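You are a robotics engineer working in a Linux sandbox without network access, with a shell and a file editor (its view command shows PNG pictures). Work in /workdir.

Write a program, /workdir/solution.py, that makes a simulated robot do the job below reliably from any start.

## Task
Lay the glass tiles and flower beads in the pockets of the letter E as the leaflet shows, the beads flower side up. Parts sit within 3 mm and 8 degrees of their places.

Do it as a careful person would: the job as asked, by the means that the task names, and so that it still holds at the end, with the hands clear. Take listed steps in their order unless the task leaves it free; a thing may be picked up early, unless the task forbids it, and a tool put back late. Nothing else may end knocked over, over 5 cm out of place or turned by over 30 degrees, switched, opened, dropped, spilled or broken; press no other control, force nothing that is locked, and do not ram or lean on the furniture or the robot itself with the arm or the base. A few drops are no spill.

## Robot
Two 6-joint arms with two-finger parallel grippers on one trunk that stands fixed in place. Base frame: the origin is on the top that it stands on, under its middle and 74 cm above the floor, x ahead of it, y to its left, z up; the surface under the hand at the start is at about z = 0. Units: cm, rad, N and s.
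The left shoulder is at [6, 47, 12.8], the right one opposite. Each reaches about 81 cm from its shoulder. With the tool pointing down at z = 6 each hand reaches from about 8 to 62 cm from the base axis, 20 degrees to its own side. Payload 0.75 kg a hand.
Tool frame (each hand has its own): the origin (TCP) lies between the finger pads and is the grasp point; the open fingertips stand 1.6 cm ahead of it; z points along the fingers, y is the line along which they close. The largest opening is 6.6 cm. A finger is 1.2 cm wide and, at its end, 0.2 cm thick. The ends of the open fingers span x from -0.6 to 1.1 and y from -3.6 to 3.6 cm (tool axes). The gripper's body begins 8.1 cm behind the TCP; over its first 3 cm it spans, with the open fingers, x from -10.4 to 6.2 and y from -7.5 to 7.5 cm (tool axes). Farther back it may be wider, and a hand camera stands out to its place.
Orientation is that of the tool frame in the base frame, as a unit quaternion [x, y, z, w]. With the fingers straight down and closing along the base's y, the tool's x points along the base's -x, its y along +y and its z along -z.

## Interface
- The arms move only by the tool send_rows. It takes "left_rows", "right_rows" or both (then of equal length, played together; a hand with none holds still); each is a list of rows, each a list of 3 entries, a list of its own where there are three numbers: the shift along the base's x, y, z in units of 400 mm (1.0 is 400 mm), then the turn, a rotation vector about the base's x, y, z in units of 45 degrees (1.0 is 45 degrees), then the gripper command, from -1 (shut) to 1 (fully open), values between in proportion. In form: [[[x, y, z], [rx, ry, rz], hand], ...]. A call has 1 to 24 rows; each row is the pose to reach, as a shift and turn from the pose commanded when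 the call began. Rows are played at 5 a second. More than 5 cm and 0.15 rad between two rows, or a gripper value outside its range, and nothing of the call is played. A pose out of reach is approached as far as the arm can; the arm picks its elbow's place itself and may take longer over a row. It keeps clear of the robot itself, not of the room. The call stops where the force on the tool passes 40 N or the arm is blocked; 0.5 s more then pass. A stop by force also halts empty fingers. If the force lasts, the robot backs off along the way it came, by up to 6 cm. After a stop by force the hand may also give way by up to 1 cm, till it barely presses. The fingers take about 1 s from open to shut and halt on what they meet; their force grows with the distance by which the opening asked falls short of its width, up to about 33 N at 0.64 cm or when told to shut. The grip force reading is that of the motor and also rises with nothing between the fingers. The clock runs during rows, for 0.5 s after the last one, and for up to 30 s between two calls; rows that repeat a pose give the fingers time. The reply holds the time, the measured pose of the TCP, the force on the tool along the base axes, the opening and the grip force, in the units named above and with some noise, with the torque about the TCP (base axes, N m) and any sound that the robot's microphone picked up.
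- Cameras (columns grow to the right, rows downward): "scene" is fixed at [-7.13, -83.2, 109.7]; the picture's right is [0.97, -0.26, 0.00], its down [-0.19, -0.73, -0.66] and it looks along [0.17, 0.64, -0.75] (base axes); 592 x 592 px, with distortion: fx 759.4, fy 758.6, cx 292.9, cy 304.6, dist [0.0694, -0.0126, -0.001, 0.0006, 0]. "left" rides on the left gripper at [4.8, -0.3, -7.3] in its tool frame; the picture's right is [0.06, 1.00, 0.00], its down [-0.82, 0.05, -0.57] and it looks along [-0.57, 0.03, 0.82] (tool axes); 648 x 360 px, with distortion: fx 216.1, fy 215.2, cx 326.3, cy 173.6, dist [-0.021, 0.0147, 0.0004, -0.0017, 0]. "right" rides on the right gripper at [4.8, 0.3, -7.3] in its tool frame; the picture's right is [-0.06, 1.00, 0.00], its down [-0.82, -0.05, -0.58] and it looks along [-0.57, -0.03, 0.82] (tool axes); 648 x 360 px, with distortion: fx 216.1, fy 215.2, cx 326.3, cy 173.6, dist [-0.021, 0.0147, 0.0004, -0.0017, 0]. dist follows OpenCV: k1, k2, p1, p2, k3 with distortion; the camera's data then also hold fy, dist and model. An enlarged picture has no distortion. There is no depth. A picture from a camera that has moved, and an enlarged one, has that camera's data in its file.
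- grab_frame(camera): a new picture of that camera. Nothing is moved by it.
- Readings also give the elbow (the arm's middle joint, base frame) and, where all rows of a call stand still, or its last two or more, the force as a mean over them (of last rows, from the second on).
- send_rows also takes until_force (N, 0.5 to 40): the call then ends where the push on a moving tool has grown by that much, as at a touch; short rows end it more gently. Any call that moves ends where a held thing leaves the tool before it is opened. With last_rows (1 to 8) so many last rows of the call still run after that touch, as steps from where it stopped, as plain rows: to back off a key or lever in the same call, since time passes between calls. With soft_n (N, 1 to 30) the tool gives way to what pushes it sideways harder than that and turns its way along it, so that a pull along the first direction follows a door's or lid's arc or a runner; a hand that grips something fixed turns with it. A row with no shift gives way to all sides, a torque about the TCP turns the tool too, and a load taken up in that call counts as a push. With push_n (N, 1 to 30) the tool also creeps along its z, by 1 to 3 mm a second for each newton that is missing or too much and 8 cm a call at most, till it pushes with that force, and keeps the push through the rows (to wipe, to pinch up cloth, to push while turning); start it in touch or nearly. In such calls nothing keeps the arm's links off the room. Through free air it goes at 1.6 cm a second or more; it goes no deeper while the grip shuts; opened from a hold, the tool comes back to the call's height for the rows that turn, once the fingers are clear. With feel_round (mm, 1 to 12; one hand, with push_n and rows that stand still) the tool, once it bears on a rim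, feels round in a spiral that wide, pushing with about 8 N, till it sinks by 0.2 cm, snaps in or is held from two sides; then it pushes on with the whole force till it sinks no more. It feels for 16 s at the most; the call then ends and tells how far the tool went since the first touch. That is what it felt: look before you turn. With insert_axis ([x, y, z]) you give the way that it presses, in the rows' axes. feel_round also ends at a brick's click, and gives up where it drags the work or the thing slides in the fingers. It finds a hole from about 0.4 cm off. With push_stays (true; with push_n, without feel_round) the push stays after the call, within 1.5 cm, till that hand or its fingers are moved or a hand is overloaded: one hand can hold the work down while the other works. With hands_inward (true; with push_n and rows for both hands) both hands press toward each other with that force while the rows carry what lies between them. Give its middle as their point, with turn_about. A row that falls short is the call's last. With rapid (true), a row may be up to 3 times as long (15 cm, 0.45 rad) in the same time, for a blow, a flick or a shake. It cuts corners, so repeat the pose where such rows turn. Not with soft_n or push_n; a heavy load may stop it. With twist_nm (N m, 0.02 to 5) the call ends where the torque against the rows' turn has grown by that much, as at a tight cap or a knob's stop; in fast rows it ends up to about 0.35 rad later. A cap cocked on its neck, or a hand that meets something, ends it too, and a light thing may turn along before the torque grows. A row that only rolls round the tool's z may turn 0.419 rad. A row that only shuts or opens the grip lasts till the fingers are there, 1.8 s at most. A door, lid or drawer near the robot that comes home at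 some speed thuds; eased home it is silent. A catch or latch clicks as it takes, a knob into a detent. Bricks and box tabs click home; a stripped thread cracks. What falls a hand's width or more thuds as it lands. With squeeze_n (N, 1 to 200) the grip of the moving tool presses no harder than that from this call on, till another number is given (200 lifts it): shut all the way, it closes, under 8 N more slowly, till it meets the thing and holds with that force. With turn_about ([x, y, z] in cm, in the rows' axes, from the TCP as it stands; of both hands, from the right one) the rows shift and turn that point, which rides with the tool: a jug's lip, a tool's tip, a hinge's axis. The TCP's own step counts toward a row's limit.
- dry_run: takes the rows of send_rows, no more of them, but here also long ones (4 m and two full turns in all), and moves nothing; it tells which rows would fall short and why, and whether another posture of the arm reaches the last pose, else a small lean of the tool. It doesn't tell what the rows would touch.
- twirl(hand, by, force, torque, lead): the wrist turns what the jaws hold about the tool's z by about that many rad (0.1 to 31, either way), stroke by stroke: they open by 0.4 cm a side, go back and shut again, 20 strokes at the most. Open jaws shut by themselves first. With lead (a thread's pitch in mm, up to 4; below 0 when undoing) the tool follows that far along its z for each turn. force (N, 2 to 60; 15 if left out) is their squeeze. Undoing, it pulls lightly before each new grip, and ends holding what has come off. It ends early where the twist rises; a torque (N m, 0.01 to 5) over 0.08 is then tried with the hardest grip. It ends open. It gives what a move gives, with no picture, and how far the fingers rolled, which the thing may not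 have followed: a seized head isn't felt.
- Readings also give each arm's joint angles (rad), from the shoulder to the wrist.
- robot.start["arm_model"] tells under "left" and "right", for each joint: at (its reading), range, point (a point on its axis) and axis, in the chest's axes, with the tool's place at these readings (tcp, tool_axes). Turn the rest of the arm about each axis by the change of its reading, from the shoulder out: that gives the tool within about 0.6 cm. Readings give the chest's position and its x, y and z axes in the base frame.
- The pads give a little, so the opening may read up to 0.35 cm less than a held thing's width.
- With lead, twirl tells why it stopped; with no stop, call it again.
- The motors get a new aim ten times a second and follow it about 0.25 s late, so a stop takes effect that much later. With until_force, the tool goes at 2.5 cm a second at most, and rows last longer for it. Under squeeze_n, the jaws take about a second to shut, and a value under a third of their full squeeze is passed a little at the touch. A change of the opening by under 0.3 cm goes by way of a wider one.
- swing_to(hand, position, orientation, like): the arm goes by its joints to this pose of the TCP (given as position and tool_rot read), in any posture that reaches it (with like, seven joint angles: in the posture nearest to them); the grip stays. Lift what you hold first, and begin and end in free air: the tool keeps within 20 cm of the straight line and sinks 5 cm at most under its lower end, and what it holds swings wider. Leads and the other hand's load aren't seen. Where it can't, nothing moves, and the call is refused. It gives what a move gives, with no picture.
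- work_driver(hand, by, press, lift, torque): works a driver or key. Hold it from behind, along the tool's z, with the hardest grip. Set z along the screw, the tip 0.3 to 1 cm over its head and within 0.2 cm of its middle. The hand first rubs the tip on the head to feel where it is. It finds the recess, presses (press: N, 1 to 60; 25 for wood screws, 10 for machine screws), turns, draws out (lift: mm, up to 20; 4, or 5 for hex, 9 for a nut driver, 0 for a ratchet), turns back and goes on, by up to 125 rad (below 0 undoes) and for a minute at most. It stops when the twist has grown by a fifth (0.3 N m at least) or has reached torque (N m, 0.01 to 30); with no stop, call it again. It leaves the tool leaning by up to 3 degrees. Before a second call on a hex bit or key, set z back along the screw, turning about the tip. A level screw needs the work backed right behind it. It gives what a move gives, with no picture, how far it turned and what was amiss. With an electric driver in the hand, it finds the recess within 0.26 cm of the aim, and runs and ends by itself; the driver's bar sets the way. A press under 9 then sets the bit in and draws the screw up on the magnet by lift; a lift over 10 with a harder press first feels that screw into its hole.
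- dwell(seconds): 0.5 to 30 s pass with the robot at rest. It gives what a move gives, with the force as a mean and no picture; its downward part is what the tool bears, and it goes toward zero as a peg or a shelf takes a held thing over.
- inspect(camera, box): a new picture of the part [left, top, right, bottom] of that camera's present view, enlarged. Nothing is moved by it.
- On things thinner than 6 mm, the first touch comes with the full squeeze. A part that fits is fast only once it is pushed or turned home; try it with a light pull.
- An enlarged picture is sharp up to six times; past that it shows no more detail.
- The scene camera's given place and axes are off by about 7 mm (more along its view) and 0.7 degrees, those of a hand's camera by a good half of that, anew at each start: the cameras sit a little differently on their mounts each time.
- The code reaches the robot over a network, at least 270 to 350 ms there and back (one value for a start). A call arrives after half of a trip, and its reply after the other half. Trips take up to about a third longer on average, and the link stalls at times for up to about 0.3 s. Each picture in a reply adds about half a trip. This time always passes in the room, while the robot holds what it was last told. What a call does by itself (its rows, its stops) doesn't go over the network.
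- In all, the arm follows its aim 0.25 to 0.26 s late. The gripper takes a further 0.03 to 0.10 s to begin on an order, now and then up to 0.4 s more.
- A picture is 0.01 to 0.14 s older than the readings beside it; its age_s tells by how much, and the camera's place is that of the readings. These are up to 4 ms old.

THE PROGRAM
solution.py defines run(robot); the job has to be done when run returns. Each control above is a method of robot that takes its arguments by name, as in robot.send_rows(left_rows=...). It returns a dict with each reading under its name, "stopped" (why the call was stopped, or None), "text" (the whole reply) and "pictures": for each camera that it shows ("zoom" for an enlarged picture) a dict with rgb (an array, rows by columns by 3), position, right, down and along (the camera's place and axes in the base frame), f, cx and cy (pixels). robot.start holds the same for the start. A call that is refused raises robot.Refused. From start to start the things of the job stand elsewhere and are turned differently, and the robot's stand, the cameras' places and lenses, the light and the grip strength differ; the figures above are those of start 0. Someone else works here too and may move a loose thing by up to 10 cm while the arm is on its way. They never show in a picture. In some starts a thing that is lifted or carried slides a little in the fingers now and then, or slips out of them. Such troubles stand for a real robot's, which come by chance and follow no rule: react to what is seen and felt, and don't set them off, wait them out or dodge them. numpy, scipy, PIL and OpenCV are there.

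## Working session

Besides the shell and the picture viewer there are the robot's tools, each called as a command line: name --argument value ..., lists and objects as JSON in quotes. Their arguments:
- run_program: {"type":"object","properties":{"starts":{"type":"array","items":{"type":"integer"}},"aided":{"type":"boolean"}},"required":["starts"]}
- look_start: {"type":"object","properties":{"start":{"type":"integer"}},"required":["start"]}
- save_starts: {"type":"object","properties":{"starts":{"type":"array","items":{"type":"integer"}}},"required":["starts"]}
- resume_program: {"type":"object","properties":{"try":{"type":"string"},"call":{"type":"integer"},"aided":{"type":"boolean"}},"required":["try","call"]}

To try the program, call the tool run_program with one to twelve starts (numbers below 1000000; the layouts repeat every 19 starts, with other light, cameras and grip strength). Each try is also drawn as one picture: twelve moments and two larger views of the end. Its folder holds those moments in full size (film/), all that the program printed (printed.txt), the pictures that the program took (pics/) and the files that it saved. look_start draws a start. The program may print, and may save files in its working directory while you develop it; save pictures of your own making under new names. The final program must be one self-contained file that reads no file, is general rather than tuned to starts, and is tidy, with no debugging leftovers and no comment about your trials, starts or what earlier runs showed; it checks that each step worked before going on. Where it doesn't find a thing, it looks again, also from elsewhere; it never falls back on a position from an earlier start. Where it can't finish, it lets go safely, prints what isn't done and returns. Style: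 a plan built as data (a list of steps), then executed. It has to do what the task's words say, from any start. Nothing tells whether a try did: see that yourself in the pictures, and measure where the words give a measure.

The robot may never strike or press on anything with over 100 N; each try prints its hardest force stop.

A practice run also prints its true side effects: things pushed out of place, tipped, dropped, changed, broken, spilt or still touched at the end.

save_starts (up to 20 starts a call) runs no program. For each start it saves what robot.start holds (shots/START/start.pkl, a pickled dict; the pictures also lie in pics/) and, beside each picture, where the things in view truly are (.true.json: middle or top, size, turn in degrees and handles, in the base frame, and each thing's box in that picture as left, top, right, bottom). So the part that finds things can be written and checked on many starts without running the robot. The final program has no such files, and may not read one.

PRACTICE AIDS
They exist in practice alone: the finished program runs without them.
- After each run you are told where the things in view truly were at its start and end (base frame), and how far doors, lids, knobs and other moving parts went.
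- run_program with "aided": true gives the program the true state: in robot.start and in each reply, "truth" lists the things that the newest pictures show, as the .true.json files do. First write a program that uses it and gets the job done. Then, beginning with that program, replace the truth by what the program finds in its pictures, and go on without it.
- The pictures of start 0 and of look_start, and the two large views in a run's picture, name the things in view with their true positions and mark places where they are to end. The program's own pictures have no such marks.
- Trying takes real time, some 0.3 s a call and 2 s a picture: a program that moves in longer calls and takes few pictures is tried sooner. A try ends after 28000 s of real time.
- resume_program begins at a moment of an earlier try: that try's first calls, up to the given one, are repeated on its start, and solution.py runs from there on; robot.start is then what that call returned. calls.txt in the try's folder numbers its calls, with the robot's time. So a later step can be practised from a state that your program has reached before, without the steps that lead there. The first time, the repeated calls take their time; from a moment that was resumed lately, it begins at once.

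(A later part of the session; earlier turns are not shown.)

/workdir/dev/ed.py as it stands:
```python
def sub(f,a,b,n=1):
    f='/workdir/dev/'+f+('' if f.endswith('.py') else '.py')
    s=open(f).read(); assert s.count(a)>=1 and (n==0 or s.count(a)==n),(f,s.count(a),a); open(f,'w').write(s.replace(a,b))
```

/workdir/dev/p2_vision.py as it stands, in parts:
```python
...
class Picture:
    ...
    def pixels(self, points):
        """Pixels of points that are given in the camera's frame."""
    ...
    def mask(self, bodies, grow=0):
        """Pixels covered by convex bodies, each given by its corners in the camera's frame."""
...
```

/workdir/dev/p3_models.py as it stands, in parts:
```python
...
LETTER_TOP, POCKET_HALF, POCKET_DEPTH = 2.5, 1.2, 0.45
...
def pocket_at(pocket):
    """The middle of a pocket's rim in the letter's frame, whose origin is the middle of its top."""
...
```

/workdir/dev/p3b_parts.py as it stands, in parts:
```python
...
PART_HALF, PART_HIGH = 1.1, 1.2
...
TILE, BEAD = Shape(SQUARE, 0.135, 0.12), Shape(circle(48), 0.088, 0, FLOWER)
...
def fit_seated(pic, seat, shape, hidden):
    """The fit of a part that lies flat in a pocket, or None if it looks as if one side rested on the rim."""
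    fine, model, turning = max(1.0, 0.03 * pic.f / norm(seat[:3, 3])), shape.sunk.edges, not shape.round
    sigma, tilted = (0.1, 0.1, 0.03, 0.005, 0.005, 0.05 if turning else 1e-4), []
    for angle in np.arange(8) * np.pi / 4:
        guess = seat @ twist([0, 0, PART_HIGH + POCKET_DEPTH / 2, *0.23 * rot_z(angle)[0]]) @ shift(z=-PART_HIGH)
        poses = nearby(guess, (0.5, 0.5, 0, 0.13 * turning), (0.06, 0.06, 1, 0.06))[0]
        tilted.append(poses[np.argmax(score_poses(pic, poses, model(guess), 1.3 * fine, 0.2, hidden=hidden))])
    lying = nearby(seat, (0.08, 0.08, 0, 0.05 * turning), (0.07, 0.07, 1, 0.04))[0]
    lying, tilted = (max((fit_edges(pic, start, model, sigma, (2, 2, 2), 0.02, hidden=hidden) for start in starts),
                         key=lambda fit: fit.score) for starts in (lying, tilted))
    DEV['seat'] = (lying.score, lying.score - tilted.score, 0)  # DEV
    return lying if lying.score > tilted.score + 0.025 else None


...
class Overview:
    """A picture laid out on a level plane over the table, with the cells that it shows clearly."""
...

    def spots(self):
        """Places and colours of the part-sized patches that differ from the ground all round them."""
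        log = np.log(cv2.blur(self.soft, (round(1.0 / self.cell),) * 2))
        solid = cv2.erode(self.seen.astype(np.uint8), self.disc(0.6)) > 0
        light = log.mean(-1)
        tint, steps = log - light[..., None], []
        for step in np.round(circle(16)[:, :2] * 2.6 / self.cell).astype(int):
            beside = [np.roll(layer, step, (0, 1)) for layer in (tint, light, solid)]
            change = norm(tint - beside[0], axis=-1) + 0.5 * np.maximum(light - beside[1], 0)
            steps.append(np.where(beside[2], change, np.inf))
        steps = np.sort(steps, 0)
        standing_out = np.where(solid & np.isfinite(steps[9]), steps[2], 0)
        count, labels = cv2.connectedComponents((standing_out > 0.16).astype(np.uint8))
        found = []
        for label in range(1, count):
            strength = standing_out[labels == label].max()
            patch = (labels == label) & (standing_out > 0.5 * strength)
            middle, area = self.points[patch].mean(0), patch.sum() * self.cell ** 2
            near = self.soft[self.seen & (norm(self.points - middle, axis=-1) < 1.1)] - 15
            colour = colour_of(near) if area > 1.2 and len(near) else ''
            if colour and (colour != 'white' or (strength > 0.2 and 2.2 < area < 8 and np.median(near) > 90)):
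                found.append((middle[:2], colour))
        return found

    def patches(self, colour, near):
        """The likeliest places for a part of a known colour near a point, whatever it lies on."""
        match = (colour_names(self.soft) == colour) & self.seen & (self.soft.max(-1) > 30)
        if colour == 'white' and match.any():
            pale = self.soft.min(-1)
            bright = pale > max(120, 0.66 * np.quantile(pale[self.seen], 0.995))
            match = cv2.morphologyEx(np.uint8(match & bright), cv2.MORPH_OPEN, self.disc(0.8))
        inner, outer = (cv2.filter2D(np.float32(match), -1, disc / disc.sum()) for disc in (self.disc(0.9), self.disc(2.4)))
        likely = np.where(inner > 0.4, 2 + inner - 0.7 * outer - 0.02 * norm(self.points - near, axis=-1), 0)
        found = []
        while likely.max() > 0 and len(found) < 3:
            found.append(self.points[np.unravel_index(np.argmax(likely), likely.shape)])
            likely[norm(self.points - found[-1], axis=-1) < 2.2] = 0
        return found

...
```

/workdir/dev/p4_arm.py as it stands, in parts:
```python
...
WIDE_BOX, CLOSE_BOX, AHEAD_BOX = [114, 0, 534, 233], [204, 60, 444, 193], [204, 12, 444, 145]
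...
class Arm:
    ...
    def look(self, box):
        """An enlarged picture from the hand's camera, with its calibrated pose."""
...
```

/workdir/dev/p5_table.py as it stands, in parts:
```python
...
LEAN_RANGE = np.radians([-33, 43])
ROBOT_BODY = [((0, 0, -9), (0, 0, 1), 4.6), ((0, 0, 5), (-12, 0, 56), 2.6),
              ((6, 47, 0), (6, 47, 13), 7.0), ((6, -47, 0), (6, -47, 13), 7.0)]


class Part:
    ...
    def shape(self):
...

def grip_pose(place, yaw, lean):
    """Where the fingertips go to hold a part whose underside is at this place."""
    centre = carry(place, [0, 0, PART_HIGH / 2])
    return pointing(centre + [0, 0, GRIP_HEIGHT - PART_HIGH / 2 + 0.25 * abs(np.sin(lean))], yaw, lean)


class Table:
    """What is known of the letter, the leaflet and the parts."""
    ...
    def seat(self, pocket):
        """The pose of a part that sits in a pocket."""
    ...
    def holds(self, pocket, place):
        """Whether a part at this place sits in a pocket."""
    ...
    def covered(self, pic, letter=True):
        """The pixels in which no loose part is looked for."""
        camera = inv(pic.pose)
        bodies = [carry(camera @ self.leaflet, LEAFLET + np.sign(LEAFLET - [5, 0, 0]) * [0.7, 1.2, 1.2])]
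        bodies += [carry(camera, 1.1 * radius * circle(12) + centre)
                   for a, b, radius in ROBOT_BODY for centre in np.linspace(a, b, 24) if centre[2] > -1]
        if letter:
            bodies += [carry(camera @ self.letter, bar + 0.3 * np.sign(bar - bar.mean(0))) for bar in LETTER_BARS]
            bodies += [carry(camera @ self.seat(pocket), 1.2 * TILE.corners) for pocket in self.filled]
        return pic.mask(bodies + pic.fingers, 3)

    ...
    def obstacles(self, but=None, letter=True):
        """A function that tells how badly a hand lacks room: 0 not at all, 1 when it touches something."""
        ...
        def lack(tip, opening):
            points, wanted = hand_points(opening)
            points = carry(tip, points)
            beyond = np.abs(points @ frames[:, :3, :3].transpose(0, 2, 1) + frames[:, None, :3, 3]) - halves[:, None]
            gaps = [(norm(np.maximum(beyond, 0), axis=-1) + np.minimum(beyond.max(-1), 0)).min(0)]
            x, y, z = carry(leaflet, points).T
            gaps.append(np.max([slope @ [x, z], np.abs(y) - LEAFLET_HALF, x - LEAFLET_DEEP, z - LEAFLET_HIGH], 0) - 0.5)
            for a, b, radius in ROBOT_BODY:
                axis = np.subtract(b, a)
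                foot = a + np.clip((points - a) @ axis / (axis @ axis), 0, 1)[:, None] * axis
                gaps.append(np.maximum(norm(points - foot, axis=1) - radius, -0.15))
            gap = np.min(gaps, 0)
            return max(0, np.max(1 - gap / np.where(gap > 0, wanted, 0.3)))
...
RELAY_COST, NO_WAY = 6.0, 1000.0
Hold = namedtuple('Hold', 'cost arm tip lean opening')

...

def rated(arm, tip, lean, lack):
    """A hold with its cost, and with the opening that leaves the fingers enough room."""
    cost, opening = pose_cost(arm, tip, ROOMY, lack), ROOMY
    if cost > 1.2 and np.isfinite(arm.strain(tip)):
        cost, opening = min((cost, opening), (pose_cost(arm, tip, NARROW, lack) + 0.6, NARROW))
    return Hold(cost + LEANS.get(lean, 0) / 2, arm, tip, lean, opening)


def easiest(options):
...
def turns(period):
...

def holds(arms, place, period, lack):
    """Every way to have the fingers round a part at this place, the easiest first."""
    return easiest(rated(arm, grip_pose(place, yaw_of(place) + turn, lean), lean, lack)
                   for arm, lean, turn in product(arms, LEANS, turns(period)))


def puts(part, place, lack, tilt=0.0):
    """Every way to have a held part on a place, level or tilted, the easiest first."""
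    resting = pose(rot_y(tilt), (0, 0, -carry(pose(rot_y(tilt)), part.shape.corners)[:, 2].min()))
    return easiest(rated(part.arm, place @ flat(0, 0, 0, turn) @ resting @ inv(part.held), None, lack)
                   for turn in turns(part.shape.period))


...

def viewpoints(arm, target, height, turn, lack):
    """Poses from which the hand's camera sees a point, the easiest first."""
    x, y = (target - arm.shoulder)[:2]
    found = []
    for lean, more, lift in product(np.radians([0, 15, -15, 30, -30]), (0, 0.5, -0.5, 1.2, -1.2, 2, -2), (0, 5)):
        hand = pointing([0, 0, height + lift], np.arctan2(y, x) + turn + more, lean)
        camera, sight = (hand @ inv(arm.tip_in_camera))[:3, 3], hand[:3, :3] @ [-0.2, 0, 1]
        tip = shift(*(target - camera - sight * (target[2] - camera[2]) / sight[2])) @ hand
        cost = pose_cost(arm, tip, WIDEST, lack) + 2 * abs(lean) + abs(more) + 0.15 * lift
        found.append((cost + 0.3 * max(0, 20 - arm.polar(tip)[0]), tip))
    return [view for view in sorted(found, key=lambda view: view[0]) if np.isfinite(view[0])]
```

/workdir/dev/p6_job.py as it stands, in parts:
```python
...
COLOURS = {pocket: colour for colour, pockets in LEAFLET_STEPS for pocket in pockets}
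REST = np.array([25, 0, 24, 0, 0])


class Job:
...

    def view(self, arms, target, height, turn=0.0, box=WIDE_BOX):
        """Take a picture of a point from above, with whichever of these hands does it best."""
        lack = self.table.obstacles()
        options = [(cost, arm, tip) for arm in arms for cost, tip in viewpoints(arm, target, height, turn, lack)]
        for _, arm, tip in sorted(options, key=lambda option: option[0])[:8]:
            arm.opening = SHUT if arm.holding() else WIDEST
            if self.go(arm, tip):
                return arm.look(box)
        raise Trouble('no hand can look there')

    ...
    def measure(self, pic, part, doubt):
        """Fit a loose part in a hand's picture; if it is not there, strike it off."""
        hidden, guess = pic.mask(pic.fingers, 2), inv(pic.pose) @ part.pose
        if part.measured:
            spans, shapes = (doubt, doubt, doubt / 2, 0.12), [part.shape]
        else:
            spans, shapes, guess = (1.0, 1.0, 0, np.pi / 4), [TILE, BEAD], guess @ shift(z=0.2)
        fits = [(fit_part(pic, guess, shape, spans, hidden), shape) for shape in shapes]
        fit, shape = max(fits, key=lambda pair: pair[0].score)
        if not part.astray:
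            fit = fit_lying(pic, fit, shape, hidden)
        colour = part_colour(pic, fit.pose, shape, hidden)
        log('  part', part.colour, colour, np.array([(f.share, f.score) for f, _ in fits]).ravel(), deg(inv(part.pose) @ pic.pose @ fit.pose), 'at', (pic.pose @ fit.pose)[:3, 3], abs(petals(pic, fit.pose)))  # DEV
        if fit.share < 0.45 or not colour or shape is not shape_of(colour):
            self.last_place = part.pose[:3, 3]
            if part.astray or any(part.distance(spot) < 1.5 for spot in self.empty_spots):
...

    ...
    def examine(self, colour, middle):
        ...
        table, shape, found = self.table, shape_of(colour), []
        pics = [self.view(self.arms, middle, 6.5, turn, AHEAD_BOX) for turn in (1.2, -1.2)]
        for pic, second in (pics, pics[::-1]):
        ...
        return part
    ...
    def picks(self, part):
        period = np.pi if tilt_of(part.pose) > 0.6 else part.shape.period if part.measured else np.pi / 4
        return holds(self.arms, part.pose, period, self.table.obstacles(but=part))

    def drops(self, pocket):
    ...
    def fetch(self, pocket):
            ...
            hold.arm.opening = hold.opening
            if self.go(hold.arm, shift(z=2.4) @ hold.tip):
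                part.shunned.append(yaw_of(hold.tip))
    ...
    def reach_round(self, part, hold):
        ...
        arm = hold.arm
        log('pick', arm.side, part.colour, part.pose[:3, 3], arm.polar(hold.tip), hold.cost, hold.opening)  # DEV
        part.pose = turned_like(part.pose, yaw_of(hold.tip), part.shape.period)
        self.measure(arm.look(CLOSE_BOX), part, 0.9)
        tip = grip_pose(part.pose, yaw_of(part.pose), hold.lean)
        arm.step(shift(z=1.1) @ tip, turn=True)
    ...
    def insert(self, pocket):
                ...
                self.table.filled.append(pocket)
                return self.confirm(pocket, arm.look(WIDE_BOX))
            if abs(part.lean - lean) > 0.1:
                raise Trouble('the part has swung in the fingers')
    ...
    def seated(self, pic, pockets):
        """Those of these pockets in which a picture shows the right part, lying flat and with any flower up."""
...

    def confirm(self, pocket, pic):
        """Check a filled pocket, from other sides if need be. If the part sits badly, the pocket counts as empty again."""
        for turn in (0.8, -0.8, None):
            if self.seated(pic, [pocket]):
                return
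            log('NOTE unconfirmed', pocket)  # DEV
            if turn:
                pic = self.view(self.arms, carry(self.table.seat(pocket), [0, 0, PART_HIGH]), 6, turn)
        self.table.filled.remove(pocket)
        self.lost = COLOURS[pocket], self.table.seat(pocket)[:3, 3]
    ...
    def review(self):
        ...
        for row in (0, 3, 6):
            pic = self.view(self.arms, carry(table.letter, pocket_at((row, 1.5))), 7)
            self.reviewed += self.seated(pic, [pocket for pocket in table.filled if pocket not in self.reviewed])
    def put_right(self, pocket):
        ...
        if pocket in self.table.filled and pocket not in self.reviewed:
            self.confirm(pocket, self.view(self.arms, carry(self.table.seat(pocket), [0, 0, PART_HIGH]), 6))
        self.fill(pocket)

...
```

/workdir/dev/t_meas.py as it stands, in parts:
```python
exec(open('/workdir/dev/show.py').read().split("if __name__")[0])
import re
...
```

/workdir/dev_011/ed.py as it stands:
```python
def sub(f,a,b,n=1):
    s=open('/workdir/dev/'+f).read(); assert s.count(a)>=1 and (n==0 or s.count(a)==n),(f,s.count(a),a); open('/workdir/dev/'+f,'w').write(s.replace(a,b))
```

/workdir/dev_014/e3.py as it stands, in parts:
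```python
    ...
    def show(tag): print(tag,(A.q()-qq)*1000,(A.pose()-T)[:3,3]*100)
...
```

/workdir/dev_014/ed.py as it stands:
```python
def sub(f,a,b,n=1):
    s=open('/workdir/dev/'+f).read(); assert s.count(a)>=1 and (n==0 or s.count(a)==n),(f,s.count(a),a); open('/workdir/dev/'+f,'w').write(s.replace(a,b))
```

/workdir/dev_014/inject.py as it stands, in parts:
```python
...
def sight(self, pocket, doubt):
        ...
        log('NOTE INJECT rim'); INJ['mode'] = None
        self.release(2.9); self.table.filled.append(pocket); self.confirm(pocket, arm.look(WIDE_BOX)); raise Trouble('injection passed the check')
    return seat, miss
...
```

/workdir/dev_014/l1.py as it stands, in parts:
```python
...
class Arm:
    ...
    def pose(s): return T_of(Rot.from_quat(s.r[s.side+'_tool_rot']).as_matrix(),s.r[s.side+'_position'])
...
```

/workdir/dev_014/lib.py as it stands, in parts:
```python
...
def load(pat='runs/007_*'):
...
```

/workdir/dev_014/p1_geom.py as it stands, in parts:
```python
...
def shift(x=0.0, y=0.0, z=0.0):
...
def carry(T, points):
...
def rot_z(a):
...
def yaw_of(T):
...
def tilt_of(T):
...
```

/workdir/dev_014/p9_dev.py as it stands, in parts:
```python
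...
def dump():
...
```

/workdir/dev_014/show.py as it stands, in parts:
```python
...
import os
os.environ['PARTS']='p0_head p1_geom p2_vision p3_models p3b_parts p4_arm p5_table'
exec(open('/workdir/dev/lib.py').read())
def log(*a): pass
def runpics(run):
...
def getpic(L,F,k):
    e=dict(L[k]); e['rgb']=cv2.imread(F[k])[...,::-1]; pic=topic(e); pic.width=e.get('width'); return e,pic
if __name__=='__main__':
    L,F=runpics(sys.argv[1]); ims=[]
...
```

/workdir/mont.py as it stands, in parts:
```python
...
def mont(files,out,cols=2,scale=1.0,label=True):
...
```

```bash
cd /workdir && python3 dev/t_reach.py | head -64; cat dev/probe_sh.py
```

```text
Counter({"the arm would meet the robot's body": 180, 'joint 6 at its end (1 is at the shoulder)': 30})
(1.42, 0.7, 0)  10.0a  11.0a  12.5a  18.0a  18.0a
(1.42, 0.7, -0.4)  11.0a  12.5a  14.0a  17.5a  18.0a
(1.42, 0.7, 0.8)  13.0a  15.0a  16.0a  17.0a  18.0a
(1.42, 0.7, -1.2)  15.0a  15.5a  16.5a  17.5a  18.0a
(1.42, 0.7, 1.57)  17.0a  16.5a  16.5a  16.0a  17.0a
(1.42, 0.7, 2.2)  25.0b  25.0b  25.0b  25.0b  25.0b
(1.42, 0.7, 2.7)  25.0b  25.0b  25.0b  25.0b  25.0b
(1.42, 3.1, 0)  10.5a  11.0a  11.5a  14.0a  18.0a
(1.42, 3.1, -0.4)  11.5a  12.0a  13.0a  15.0a  18.0a
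(1.42, 3.1, 0.8)  13.0a  14.5a  15.5a  17.0a  18.0a
(1.42, 3.1, -1.2)  14.5a  15.0a  15.5a  17.0a  18.0a
(1.42, 3.1, 1.57)  16.0a  16.0a  16.0a  15.5a  15.5a
(1.42, 3.1, 2.2)  25.0b  25.0b  25.0b  25.0b  25.0b
(1.42, 3.1, 2.7)  25.0b  25.0b  25.0b  25.0b  25.0b
(1.42, 5.8, 0)  10.5a  11.0a  11.0a  12.0a  15.0a
(1.42, 5.8, -0.4)  11.5a  12.0a  12.5a  13.0a  14.0a
(1.42, 5.8, 0.8)  13.0a  13.5a  14.5a  15.0a  16.0a
(1.42, 5.8, -1.2)  13.5a  13.5a  14.0a  15.0a  16.0a
(1.42, 5.8, 1.57)  15.5a  15.0a  15.0a  14.5a  14.5a
(1.42, 5.8, 2.2)  25.0b  25.0b  25.0b  25.0b  25.0b
(1.42, 5.8, 2.7)  25.0b  25.0b  25.0b  25.0b  25.0b
(0.3, 0.7, 0)  10.5a  11.0a  13.0a  18.0a  18.0a
(0.3, 0.7, -0.4)  11.0a  12.5a  14.0a  18.0a  18.0a
(0.3, 0.7, 0.8)  13.5a  15.5a  17.0a  18.0a  18.0a
(0.3, 0.7, -1.2)  14.5a  16.0a  17.5a  18.0a  18.0a
(0.3, 0.7, 1.57)  17.0a  17.0a  17.0a  17.0a  16.5a
(0.3, 0.7, 2.2)  18.0a  18.0a  17.0a  15.5a  14.0a
(0.3, 0.7, 2.7)  22.0a  18.0a  15.0a  13.0a  11.5a
(0.3, 3.1, 0)  11.0a  11.0a  12.0a  13.5a  18.0a
(0.3, 3.1, -0.4)  11.5a  12.0a  13.0a  15.0a  18.0a
(0.3, 3.1, 0.8)  14.0a  14.5a  16.0a  17.5a  18.0a
(0.3, 3.1, -1.2)  14.5a  15.5a  16.5a  17.5a  18.0a
(0.3, 3.1, 1.57)  16.5a  16.5a  16.5a  16.0a  16.0a
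(0.3, 3.1, 2.2)  18.0a  18.0a  16.0a  15.0a  14.0a
(0.3, 3.1, 2.7)  22.0a  16.0a  14.0a  13.0a  12.0a
(0.3, 5.8, 0)  11.0a  11.0a  11.5a  12.0a  15.0a
(0.3, 5.8, -0.4)  11.5a  11.5a  12.0a  13.0a  14.0a
(0.3, 5.8, 0.8)  14.0a  14.0a  14.5a  15.0a  16.5a
(0.3, 5.8, -1.2)  14.0a  14.5a  15.0a  15.5a  16.5a
(0.3, 5.8, 1.57)  15.5a  15.5a  15.5a  15.0a  15.0a
(0.3, 5.8, 2.2)  17.0a  15.5a  14.5a  14.0a  13.5a
(0.3, 5.8, 2.7)  18.0a  14.0a  13.0a  12.0a  12.0a
{"the arm would meet the robot's body": 'a', 'joint 6 at its end (1 is at the shoulder)': 'b'}

-1.2 -32.0 min rad [8.8 8.4 9.2 8.4 8.4 9.7] z [12. 14. 16. 12. 14. 16.] [ 5.75 -7.5  -9.65]
-1.2 -15.0 min rad [7.7 7.2 7.  8.2 7.7 8. ] z [12. 14. 16. 12. 14. 16.] [ 5.75 -7.5  -9.65]
-1.2 0.0 min rad [8.1 7.2 5.8 9.1 8.1 6.7] z [10. 13. 15. 14. 13. 15.] [ 5.75 -7.5  -9.65]
-1.2 15.0 min rad [9.1 8.6 6.7 9.1 7.2] z [ 9. 12. 14. 12. 14.] [ 2.98 -7.5  -9.65]
-1.2 32.0 min rad [7.7 8.1] z [14. 14.] [ 0.22 -7.5  -9.65]
-0.4 -32.0 min rad [9.1 9.6 9.7 9.1 9.6 9.7] z [13. 15. 15. 13. 15. 15.] [ 7.7  -2.3  -9.55]
-0.4 -15.0 min rad [7.3 6.8 7.6 7.3 6.8 7.1] z [12. 14. 15. 12. 14. 15.] [ 7.7  -2.3  -9.55]
-0.4 0.0 min rad [6.3 5.3 4.8 6.3 5.3 4.4] z [10. 13. 15. 10. 13. 15.] [ 7.7  -2.3  -9.55]
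-0.4 15.0 min rad [7.3 5.2 3.7 5.2 3.7] z [12. 15. 13. 15. 13.] [  5.75  -7.5  -13.65]
-0.4 32.0 min rad [2.2 2.2] z [14. 14.] [  5.75  -7.5  -13.65]
0.0 -32.0 min rad [8.8 9.3 9.4 9.3 9.8 9.9] z [13. 15. 15. 13. 15. 15.] [ 7.7   0.   -9.55]
0.0 -15.0 min rad [6.3 6.3 7.1 6.3 6.3 7.1] z [12. 14. 15. 12. 14. 15.] [ 7.7   0.   -9.55]
0.0 0.0 min rad [5.  4.  3.5 5.5 4.5 4. ] z [10. 13. 15. 10. 13. 15.] [ 7.7   0.   -9.55]
0.0 15.0 min rad [4.3 2.3 3.8 2.3] z [10. 13. 10. 13.] [ 7.7   0.   -9.55]
0.0 32.0 min rad [3.1 3.1] z [14. 14.] [  5.75   0.   -13.65]
0.8 -32.0 min rad [ 9.7  9.7 10.7 10.1 10.5 11.7] z [12. 14. 15. 12. 14. 15.] [ 5.75  7.5  -9.65]
0.8 -15.0 min rad [8.3 7.8 9.3 8.8 7.8 9.8] z [12. 14. 15. 12. 14. 15.] [ 5.75  7.5  -9.65]
0.8 0.0 min rad [7.  6.5 5.5 7.9 7.  5.5] z [10. 13. 15. 10. 13. 15.] [ 5.75  7.5  -9.65]
0.8 15.0 min rad [5.7 5.7 4.3 6.2 4.3] z [12. 15. 14. 15. 14.] [  5.75   7.5  -13.65]
def run(robot):
    import re
    r=robot.send_rows(left_rows=[[[0,0,-0.9/40],[0,0,0],-1]]*2)
    print(robot.start['left_position'],r['left_position'],r['left_grip_width'])
    s=robot.start; side='right'
    class A(Arm):
        def __init__(self):
            self.robot,self.side,self.sign,self.reading=robot,side,1,r
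            self.shoulder=np.array([6,-47,12.8]); self.errors=np.zeros(12); self.slack=np.zeros(6); self.opening=3.7
            self.aimed_axes=self.tool()[:3,:3]
    arm=A(); out=[]
    for bearing in (1.42,0.3):
      for z in (0.7,3.1,5.8):
        for turn in (0,-0.4,0.8,-1.2,1.57,2.2,2.7):
            row=[]
            for lean in np.radians([-32,-15,0,15,32]):
                radii=list(np.arange(18,7.4,-0.5))
                tips=[arm.from_polar(25,bearing,12,turn,lean),arm.from_polar(22,bearing,z,turn,lean)]+[arm.from_polar(x,bearing,z,turn,lean) for x in radii]
                try: t=robot.dry_run(**arm.rows(arm.aim(),[arm.tool_for(T) for T in tips]))['text']
                except robot.Refused as x: t='row 1: '+str(x)
                m=re.search(r'\(row (\d+): ([^;]*)',t)
                k=int(m[1]) if m else 25
                row.append((([25,22]+radii+[7])[k-1], m[2] if m else ''))
                out.append((bearing,z,turn,lean,*row[-1]))
    import pickle; pickle.dump(out,open('reach.pkl','wb'))
```

```bash
cd /workdir && awk '$1>1170' runs/016_start14/log.txt | grep -v "dry\|no route\|SEATED\|letter \|still\|=====" | cut -c1-200 | head -50; python3 - <<'EOF'
import json,glob,numpy as np
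# nearest parts to the shoulders / trunk on every layout
for s in range(19):
    f=glob.glob(f'/workdir/shots/{s}/pics/*scene*.true.json')[0]; T=json.load(open(f))
    T=T if isinstance(T,list) else T.get('things',T)
    out=[]
    for t in T:
        p=t.get('middle') or t.get('top')
        if p is None: continue
        r=min(np.hypot(p[0]-6,p[1]-47),np.hypot(p[0]-6,p[1]+47))
        if r<17: out.append((t.get('name'),round(r,1),[round(x,1) for x in p[:2]],t.get('turn')))
    print(s,out)
EOF
```

```text
1173.0 p295    went right [53.27  1.44  2.94  0.12  0.  ] 3 [-0.77 -1.03 -6.88]
1173.0 p295 pick right white [12.95  5.8  -0.08] [53.27  1.44  0.54  0.12  0.  ] 0.00 3.70
1173.0 p296   part white white [0.95 0.81] [ 0.31 -0.56 -0.74 -0.07  0.05 -0.09] at [13.01  5.83 -0.15] 0.15
1175.3 p296    step [0.2  5.11 5.92] turn 
1176.6 p296    step [ 0.69  0.04 -1.94]  
1178.1 p296    step [ 0.67 -0.18 -0.31]  
1178.1 p297   part white white [0.94 0.85] [-0.28 -0.47 -0.05 -0.05  0.2  -0.04] at [13.06  5.8  -0.16] 0.12
1178.1 p297   grip miss [-1.14  0.47  0.36]
1180.4 p297   shut 2.09 [ 0.73  0.   -6.52  0.    0.55 -0.  ]
1182.2 p297    step [-0.25 -1.01  0.3 ]  
1182.2 p298   held 2.09 0.99 0.86 [ 0.95 -0.05  2.61  0.04  0.12 -0.36]
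1182.2 p298   grip height [ 1.7  -0.05 -3.92  0.04  0.67 -0.36]
1187.6 p298    went right [45.71  1.17  4.64 -1.18  0.01] 16 [ 2.2  -1.3  -4.99]
1187.6 p298 drop (5, 0) [45.71  1.17  2.44 -1.18  0.01] 0.20 3.70
1187.6 p299   MISS [-2.75  0.39 27.55 -1.19  0.13  0.76] [1.8, 4.5, -0.1]
1189.8 p299    step [ 0.9  -0.18  0.69] turn 
1189.8 p300   MISS [-1.02  0.01 13.82  0.26 -0.46 -0.04] [1.3, 4.5, 0.7]
1191.7 p300    step [0.73 1.04 0.67]  
1191.7 p301   MISS [-1.09 -1.55  7.05  0.6  -0.74 -0.11] [-0.1, 1.8, 2.3]
1193.7 p301    step [ 0.47 -0.57  0.22]  
1193.7 p302   MISS [-0.26  0.21  7.49  0.69 -0.84 -0.15] [-3.0, -6.6, 0.0]
1195.6 p302    step [-0.17  0.18 -0.45]  touch
1195.6 p303   MISS [-0.09 -0.46  1.73  0.9  -0.84 -0.05] [-1.5, 0.2, 6.6]
1197.5 p303    step [-0.26  0.11 -1.65]  touch
1201.5 p303    step [-1.03 -0.45  0.42]  
1206.0 p304    went right [51.55  0.84  7.    0.01  0.  ] 9 [-1.48 -0.48 -3.89]
1210.4 p305    went right [46.18  1.    7.    0.01  0.  ] 3 [2.73 3.96 3.74]
1214.3 p306    went right [42.12  1.18  7.    0.01  0.  ] 3 [-3.36 -1.2   0.5 ]
1218.5 p307    went right [50.78  0.82  6.    0.01  0.  ] 5 [-3.74  1.24  2.42]
1218.5 p308 choose (6, 1) yellow [[9.4]]
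1223.3 p308    went right [16.44  1.4   8.    0.02 -0.52] 11 [  1.26  -3.97 -15.44]
1223.3 p309   part yellow yellow [0.85 0.77 0.46 0.41] [ -2.63  -0.34  -0.18   0.06   0.05 -30.  ] at [  7.67 -35.88  -0.02] 0.14
1226.6 p309    went right [11.25  1.42  3.13 -0.37 -0.56] 5 [  0.33  -4.35 -26.3 ]
1226.6 p309 pick right yellow [  7.67 -35.88  -0.02] [11.25  1.42  0.73 -0.37 -0.56] 1.50 3.70
1226.6 p310   part yellow yellow [0.99 0.96] [ 0.66 -0.43  0.89  0.08 -0.47 -0.02] at [  7.74 -35.85   0.07] 0.14
1228.9 p310    step [ 1.24 -0.23 -1.94] turn 
1230.2 p310    step [ 1.15 -0.01  0.61]  
1230.2 p311   part yellow yellow [1.   0.96] [-0.18 -0.72 -0.19  0.06 -0.47 -0.06] at [  7.8  -35.9    0.05] 0.26
1230.2 p311   grip miss [-1.68  0.53 -0.42]
1232.7 p311   shut 2.09 [  4.69   0.    -6.19   0.   -31.88   0.  ]
1234.2 p311    step [ 0.4  -0.51  1.01]  
1234.2 p312   held 2.09 1.00 0.95 [ 0.45 -0.02  0.47 -0.02 -0.68 -0.11]
1234.2 p312   grip height [  4.82  -0.02  -5.55   0.01 -32.56  -0.11]
1238.8 p312    went right [41.69  1.2   4.98  0.36 -0.57] 12 [0.98 0.2  3.46]
1238.8 p312 drop (6, 1) [41.69  1.2   2.78  0.36 -0.57] 0.20 3.70
1238.8 p313   MISS [-1.15  0.91 19.58  0.88  0.09  0.71] [-1.8, -6.3, 0.5]
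1240.7 p313    step [ 0.23 -3.24 -1.57]  
1240.7 p314   MISS [ 2.9  -0.52  9.48  1.22  0.17  0.76] [-2.4, -7.1, 1.7]
1242.6 p314    step [-1.5  -3.2  -1.64]  
1242.6 p315   MISS [ 2.24 -2.42  9.7   1.03  0.16  0.81] [0.3, 5.1, 0.0]
0 []
1 []
2 []
3 []
4 []
5 []
6 []
7 []
8 []
9 []
10 []
11 []
12 []
13 []
14 []
15 []
16 []
17 []
18 []
```

```bash
cd /workdir && python3 - <<'EOF'
exec(open('dev/ed.py').read())
sub('p6_job','''        if not part.astray:
            fit = fit_lying''','''        if not part.astray and part.pose[2, 3] < LETTER_TOP / 2:
            fit = fit_lying''')
# keep-out and off-centre holds
sub('p5_table','''ROBOT_BODY = [((0, 0, -9), (0, 0, 1), 4.6), ((0, 0, 5), (-12, 0, 56), 2.6),
              ((6, 47, 0), (6, 47, 13), 7.0), ((6, -47, 0), (6, -47, 13), 7.0)]
''','''# The robot's own body as capsules: two ends, the radius, and the radius that the arms refuse to enter.
ROBOT_BODY = [((0, 0, -9), (0, 0, 1), 4.6, 4.6), ((0, 0, 5), (-12, 0, 56), 2.6, 2.6),
              ((6, 47, 0), (6, 47, 13), 7.0, 9.4), ((6, -47, 0), (6, -47, 13), 7.0, 9.4)]
''')
sub('p5_table','for a, b, radius in ROBOT_BODY for centre','for a, b, radius, _ in ROBOT_BODY for centre')
sub('p5_table','            for a, b, radius in ROBOT_BODY:','            for a, b, _, radius in ROBOT_BODY:')
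sub('p5_table','''def grip_pose(place, yaw, lean):
    """Where the fingertips go to hold a part whose underside is at this place."""
    centre = carry(place, [0, 0, PART_HIGH / 2])
''','''def grip_pose(place, yaw, lean, offset):
    """Where the fingertips go to hold a part whose underside is at this place, offset ahead of its middle."""
    centre = carry(place, [0, 0, PART_HIGH / 2]) + offset * rot_z(yaw)[:, 0]
''')
sub('p5_table',"Hold = namedtuple('Hold', 'cost arm tip lean opening')","Hold = namedtuple('Hold', 'cost arm tip opening lean offset')")
sub('p5_table','def rated(arm, tip, lean, lack):','def rated(arm, tip, lack, lean=0.0, offset=0.0):')
sub('p5_table','return Hold(cost + LEANS.get(lean, 0) / 2, arm, tip, lean, opening)','return Hold(cost + LEANS[lean] / 2 + 2 * abs(offset), arm, tip, opening, lean, offset)')
sub('p5_table','''def holds(arms, place, period, lack):
    """Every way to have the fingers round a part at this place, the easiest first."""
    return easiest(rated(arm, grip_pose(place, yaw_of(place) + turn, lean), lean, lack)
                   for arm, lean, turn in product(arms, LEANS, turns(period)))
''','''def holds(arms, place, period, lack, offsets=(0,)):
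    """Every way to have the fingers round a part at this place, the easiest first."""
    return easiest(rated(arm, grip_pose(place, yaw_of(place) + turn, lean, offset), lack, lean, offset)
                   for arm, lean, turn, offset in product(arms, LEANS, turns(period), offsets))
''')
sub('p5_table','@ resting @ inv(part.held), None, lack)','@ resting @ inv(part.held), lack)')
sub('p5_table','''def viewpoints(arm, target, height, turn, lack):
    """Poses from which the hand's camera sees a point, the easiest first."""''','''def viewpoints(arm, target, height, turn, slant, lack):
    """Poses from which the hand's camera sees a point, the easiest first."""''')
sub('p5_table','''    for lean, more, lift in product(np.radians([0, 15, -15, 30, -30]), (0, 0.5, -0.5, 1.2, -1.2, 2, -2), (0, 5)):''',
'''    for lean, more, lift in product(np.radians([0, 15, -15, 22, 30, -30]), (0, 0.5, -0.5, 1.2, -1.2, 2, -2), (0, 5)):''')
sub('p5_table','+ 2 * abs(lean) + abs(more)','+ (2 + 4 * slant) * abs(lean - slant) + abs(more)')
sub('p6_job','''    def view(self, arms, target, height, turn=0.0, box=WIDE_BOX):
        """Take a picture of a point from above, with whichever of these hands does it best."""''','''    def view(self, arms, target, height, turn=0.0, slant=0.0, box=WIDE_BOX):
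        """Take a picture of a point from above or aslant, with whichever of these hands does it best."""''')
sub('p6_job','viewpoints(arm, target, height, turn, lack)','viewpoints(arm, target, height, turn, slant, lack)')
sub('p6_job','self.view(self.arms, middle, 6.5, turn, AHEAD_BOX)','self.view(self.arms, middle, 6.5, turn, ASLANT / 2, AHEAD_BOX)')
sub('p6_job','REST = np.array([25, 0, 24, 0, 0])\n','REST = np.array([25, 0, 24, 0, 0])\nASLANT = np.radians(22)\n')
sub('p6_job','''        period = np.pi if tilt_of(part.pose) > 0.6 else part.shape.period if part.measured else np.pi / 4
        return holds(self.arms, part.pose, period, self.table.obstacles(but=part))
''','''        """The holds on a loose part. A tile in a tight place may also be taken off its middle."""
        period = np.pi if tilt_of(part.pose) > 0.6 else part.shape.period if part.measured else np.pi / 4
        lack = self.table.obstacles(but=part)
        found = holds(self.arms, part.pose, period, lack)
        if (found and found[0].cost < 2.5) or part.shape.round or part.astray:
            return found
        return holds(self.arms, part.pose, period, lack, (0, 0.6, -0.6))
''')
sub('p6_job','''            if self.go(hold.arm, shift(z=2.4) @ hold.tip):''','''            if self.go(hold.arm, shift(*rot_z(yaw_of(hold.tip)) @ [hold.offset, 0, 2.4]) @ hold.tip):''')
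sub('p6_job','grip_pose(part.pose, yaw_of(part.pose), hold.lean)','grip_pose(part.pose, yaw_of(part.pose), hold.lean, hold.offset)',2)
sub('p6_job','hold.cost, hold.opening)  # DEV','hold.cost, hold.opening, "NOTE offset" * bool(hold.offset))  # DEV')
sub('p6_job','''    def confirm(self, pocket, pic):
        """Check a filled pocket, from other sides if need be. If the part sits badly, the pocket counts as empty again."""
        for turn in (0.8, -0.8, None):
            if self.seated(pic, [pocket]):
                return
            log('NOTE unconfirmed', pocket)  # DEV
            if turn:
                pic = self.view(self.arms, carry(self.table.seat(pocket), [0, 0, PART_HIGH]), 6, turn)
''','''    def confirm(self, pocket):
        """Look at a filled pocket from several sides. If the part sits badly, the pocket counts as empty again."""
        for turn in (0, 1.2, -1.2):
            log('NOTE unconfirmed', pocket)  # DEV
            top = carry(self.table.seat(pocket), [0, 0, PART_HIGH])
            if self.seated(self.view(self.arms, top, 5.5, turn, ASLANT), [pocket]):
                return
''')
sub('p6_job','''                return self.confirm(pocket, arm.look(WIDE_BOX))
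''','''                if not self.seated(arm.look(WIDE_BOX), [pocket]):
                    self.confirm(pocket)
                return
''')
sub('p6_job','''            self.confirm(pocket, self.view(self.arms, carry(self.table.seat(pocket), [0, 0, PART_HIGH]), 6))
''','''            self.confirm(pocket)
''')
sub('p6_job','pocket_at((row, 1.5))), 7)','pocket_at((row, 1.5))), 7, slant=ASLANT / 2)')
sub('p3b_parts','tilted.score + 0.025','tilted.score + 0.02')
sub('inject',"self.confirm(pocket, arm.look(WIDE_BOX));","self.seated(arm.look(WIDE_BOX), [pocket]) or self.confirm(pocket);")
EOF
python3 dev/show.py 016_start14 2 1.0 10r 239r
```

```text
(no output)
```

View /workdir/pics/v.png

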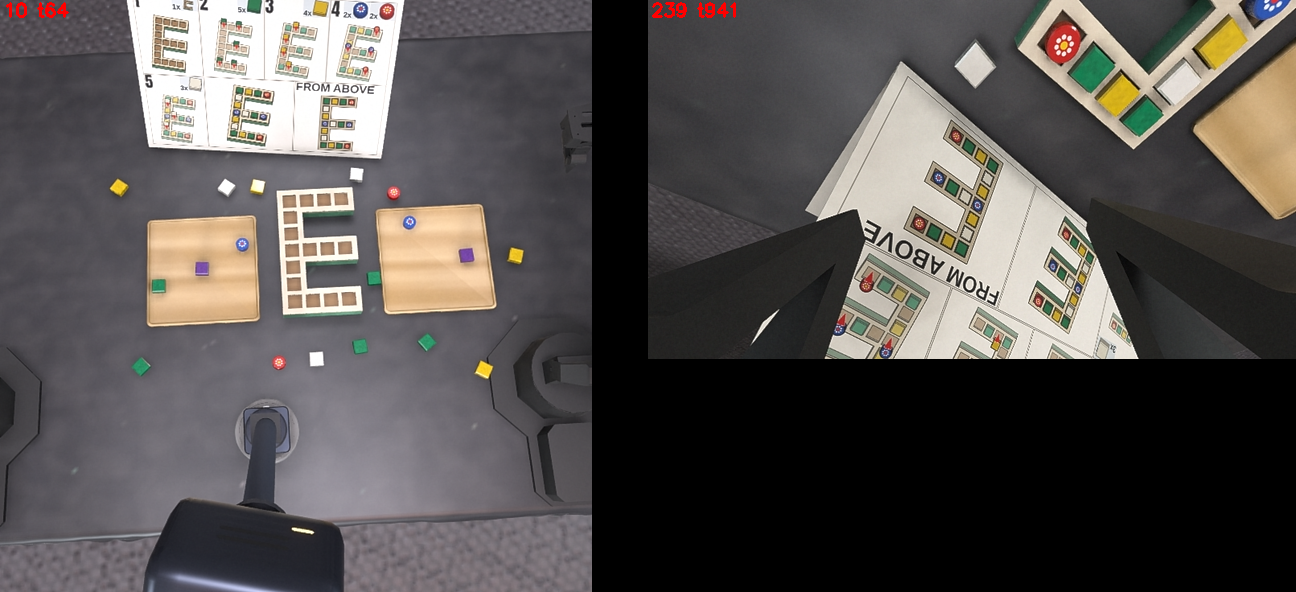

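```bash
cd /workdir && cat > dev/t_spots.py <<'EOF'
exec(open('/workdir/dev/show.py').read().split("if __name__")[0])
import inspect,textwrap
from multiprocessing import Pool
src=open('/workdir/dev/p3b_parts.py').read(); src=textwrap.dedent(src[src.index('    def spots'):src.index('    def patches')])
VAR={}
for name,(a,b) in dict(A=('',''),B=('steps[9]','steps[6]')).items():
    g=dict(globals()); exec(src.replace(a,b) if a else src,g); VAR[name]=g['spots']
@lru_cache(4)
def rp(n): return runpics(n)
def one(c):
    e,pic=getpic(*rp(c[0]),c[1]); t=Table(); t.letter,t.leaflet,t.filled=e['letter'],e['leaflet'],e['filled']
    m=t.covered(pic)
    if e.get('seen') is not None: m|=pic.mask([carry(e['seen'],1.05*TILE.corners)],3)
    view=Overview(pic,0.9,0.25,m); A,B=VAR['A'](view),VAR['B'](view)
    new=[(xy,col) for xy,col in B if all(norm(xy-a)>1.5 for a,_ in A)]; gone=[(xy,col) for xy,col in A if all(norm(xy-a)>1.5 for a,_ in B)]
    crops=[]
    for tag,LL in (('+',new),('-',gone)):
      for xy,col in LL:
        uv=pic.pixels(carry(inv(pic.pose),[*xy,0.9])); s=pic.f/norm(pic.pose[:3,3]-[*xy,0])*6
        M=np.array([[60/s,0,60-uv[0]*60/s],[0,60/s,60-uv[1]*60/s]]); im=cv2.warpAffine(pic.rgb[...,::-1],M,(120,120))
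        known=any(norm(P[:2,3]-xy)<2.4 for _,P,_ in e['loose'])
        cv2.putText(im,tag+col[:3]+('k' if known else '')+' %s.%d'%(c[0].split('start')[1],c[1]),(1,12),0,0.4,(0,0,255),1); crops.append((tag,known,im))
    return len(A),crops
if __name__=='__main__':
    C=[]
    for r in sys.argv[1:]:
        for d in sorted(glob.glob(f'/workdir/runs/{r}*')):
            n=d.split('/')[-1]; L,F=runpics(n)
            C+=[(n,k) for k,e in enumerate(L) if k<len(F) and e['leaflet'] is not None and k>=8 and ('tic' not in e or (e['f']<400 and e['tip'][2,3]>6.8))]
    with Pool(2) as P: R=P.map(one,C,8)
    crops=sum([r[1] for r in R],[]); print(len(C),'pics',sum(r[0] for r in R),'spots; new known',sum(t=='+' and k for t,k,_ in crops),'new unknown',sum(t=='+' and not k for t,k,_ in crops),'gone',sum(t=='-' for t,k,_ in crops))
    mont([im for t,k,im in crops if t=='-' or not k][:96],'/workdir/pics/v.png',12,1.0)
EOF
time python3 dev/t_spots.py 016 014
```

```text
473 pics 972 spots; new known 46 new unknown 87 gone 2
real	1m9.964s
user	2m10.708s
sys	0m6.272s
```

View /workdir/pics/v.png

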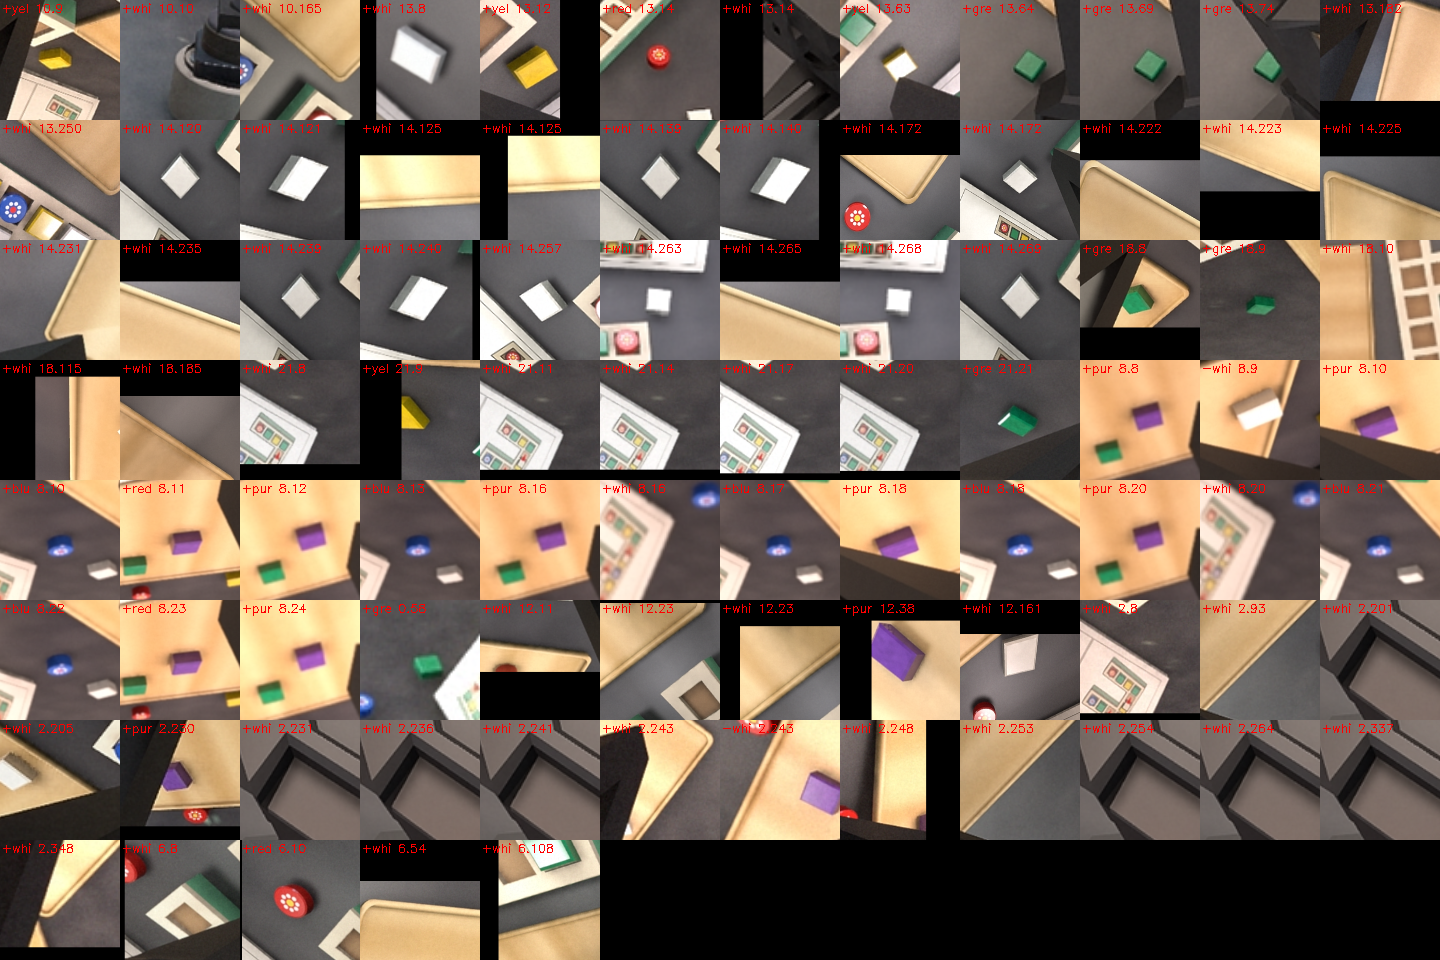

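```bash
cd /workdir && grep -n "ASLANT\|offset" dev/p6_job.py | head -20 && python3 - <<'EOF'
exec(open('dev/ed.py').read())
sub('t_spots',"B=('steps[9]','steps[6]')","B=('np.where(solid & np.isfinite(steps[9]), steps[2], 0)','np.where(solid & np.isfinite(steps[6]), np.where(np.isfinite(steps[9]), steps[2], steps[0] - 0.05), 0)')")
EOF
time python3 dev/t_spots.py 016 014
```

```text
9:ASLANT = np.radians(22)
272:        pics = [self.view(self.arms, middle, 6.5, turn, ASLANT / 2, AHEAD_BOX) for turn in (1.2, -1.2)]
344:            if self.go(hold.arm, shift(*rot_z(yaw_of(hold.tip)) @ [hold.offset, 0, 2.4]) @ hold.tip):
372:        log('pick', arm.side, part.colour, part.pose[:3, 3], arm.polar(hold.tip), hold.cost, hold.opening, "NOTE offset" * bool(hold.offset))  # DEV
375:        tip = grip_pose(part.pose, yaw_of(part.pose), hold.lean, hold.offset)
385:                tip = grip_pose(part.pose, yaw_of(part.pose), hold.lean, hold.offset)
547:            if self.seated(self.view(self.arms, top, 5.5, turn, ASLANT), [pocket]):
572:            pic = self.view(self.arms, carry(table.letter, pocket_at((row, 1.5))), 7, slant=ASLANT / 2)
473 pics 972 spots; new known 39 new unknown 36 gone 0
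real	1m5.720s
user	2m2.551s
sys	0m6.062s
```

View /workdir/pics/v.png

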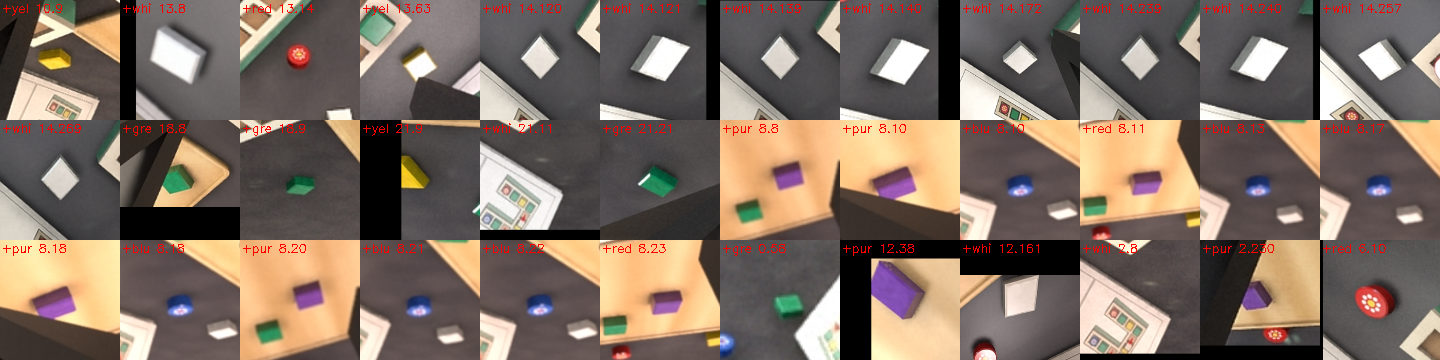

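```bash
cd /workdir && python3 - <<'EOF'
exec(open('dev/ed.py').read())
sub('p3b_parts','''        standing_out = np.where(solid & np.isfinite(steps[9]), steps[2], 0)
''','''        in_view = np.isfinite(steps).sum(0) * solid
        standing_out = np.select([in_view > 9, in_view > 6], [steps[2], steps[0] - 0.05])
''')
EOF
cat > dev/t_hue.py <<'EOF'
exec(open('/workdir/dev/show.py').read().split("if __name__")[0])
from multiprocessing import Pool
@lru_cache(4)
def rp(n): return runpics(n)
def hue_of(rgb):
    rgb = rgb.astype(float) + 12
    saturation = 1 - rgb.min(1) / rgb.max(1)
    strong = np.median((rgb / rgb.max(1, keepdims=True))[saturation >= np.quantile(saturation, 0.7)], 0)
    return cv2.cvtColor(np.float32([[strong]]), cv2.COLOR_RGB2HSV)[0,0,:2]
def one(c):
    e,pic=getpic(*rp(c[0]),c[1]); t=Table(); t.letter,t.leaflet,t.filled=e['letter'],e['leaflet'],e['filled']
    m=t.covered(pic)
    view=Overview(pic,0.9,0.25,m); out=[]
    for xy,col in view.spots():
        near=view.soft[view.seen&(norm(view.points[...,:2]-xy,axis=-1)<1.1)]-15
        out.append((c,col,*hue_of(near)))
    return out
if __name__=='__main__':
    C=[]
    for r in sys.argv[1:]:
        for d in sorted(glob.glob(f'/workdir/runs/{r}*')):
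            n=d.split('/')[-1]; L,F=runpics(n)
            C+=[(n,k) for k,e in enumerate(L) if k<len(F) and e['leaflet'] is not None and k>=2 and k<120 and ('tic' not in e or (e['f']<400 and e['tip'][2,3]>6.8))]
    with Pool(2) as P: R=sum(P.map(one,C,8),[])
    pickle.dump(R,open('/tmp/hue.pkl','wb'))
    H=np.array([r[2] for r in R if r[1]!='white'])
    for lo in range(0,360,10): 
        n=((H>=lo)&(H<lo+10)).sum()
        if n: print(lo,n,sorted({r[0][0].split('start')[1] for r in R if r[1]!='white' and lo<=r[2]<lo+10}) if n<25 else '')
EOF
time python3 dev/t_hue.py 016 014 011
```

```text
0 128 
40 184 
50 75 
80 2 ['8']
90 1 ['8']
130 3 ['10', '13', '2']
140 60 
150 171 
210 1 ['0']
220 153 
230 1 ['10']
260 19 ['0', '14', '3', '7']
270 74 
280 31 
290 2 ['0', '16']
300 1 ['16']
310 2 ['12', '8']
320 1 ['8']
330 1 ['8']
350 11 ['0', '14', '7']
real	0m36.172s
user	1m4.147s
sys	0m4.749s
```

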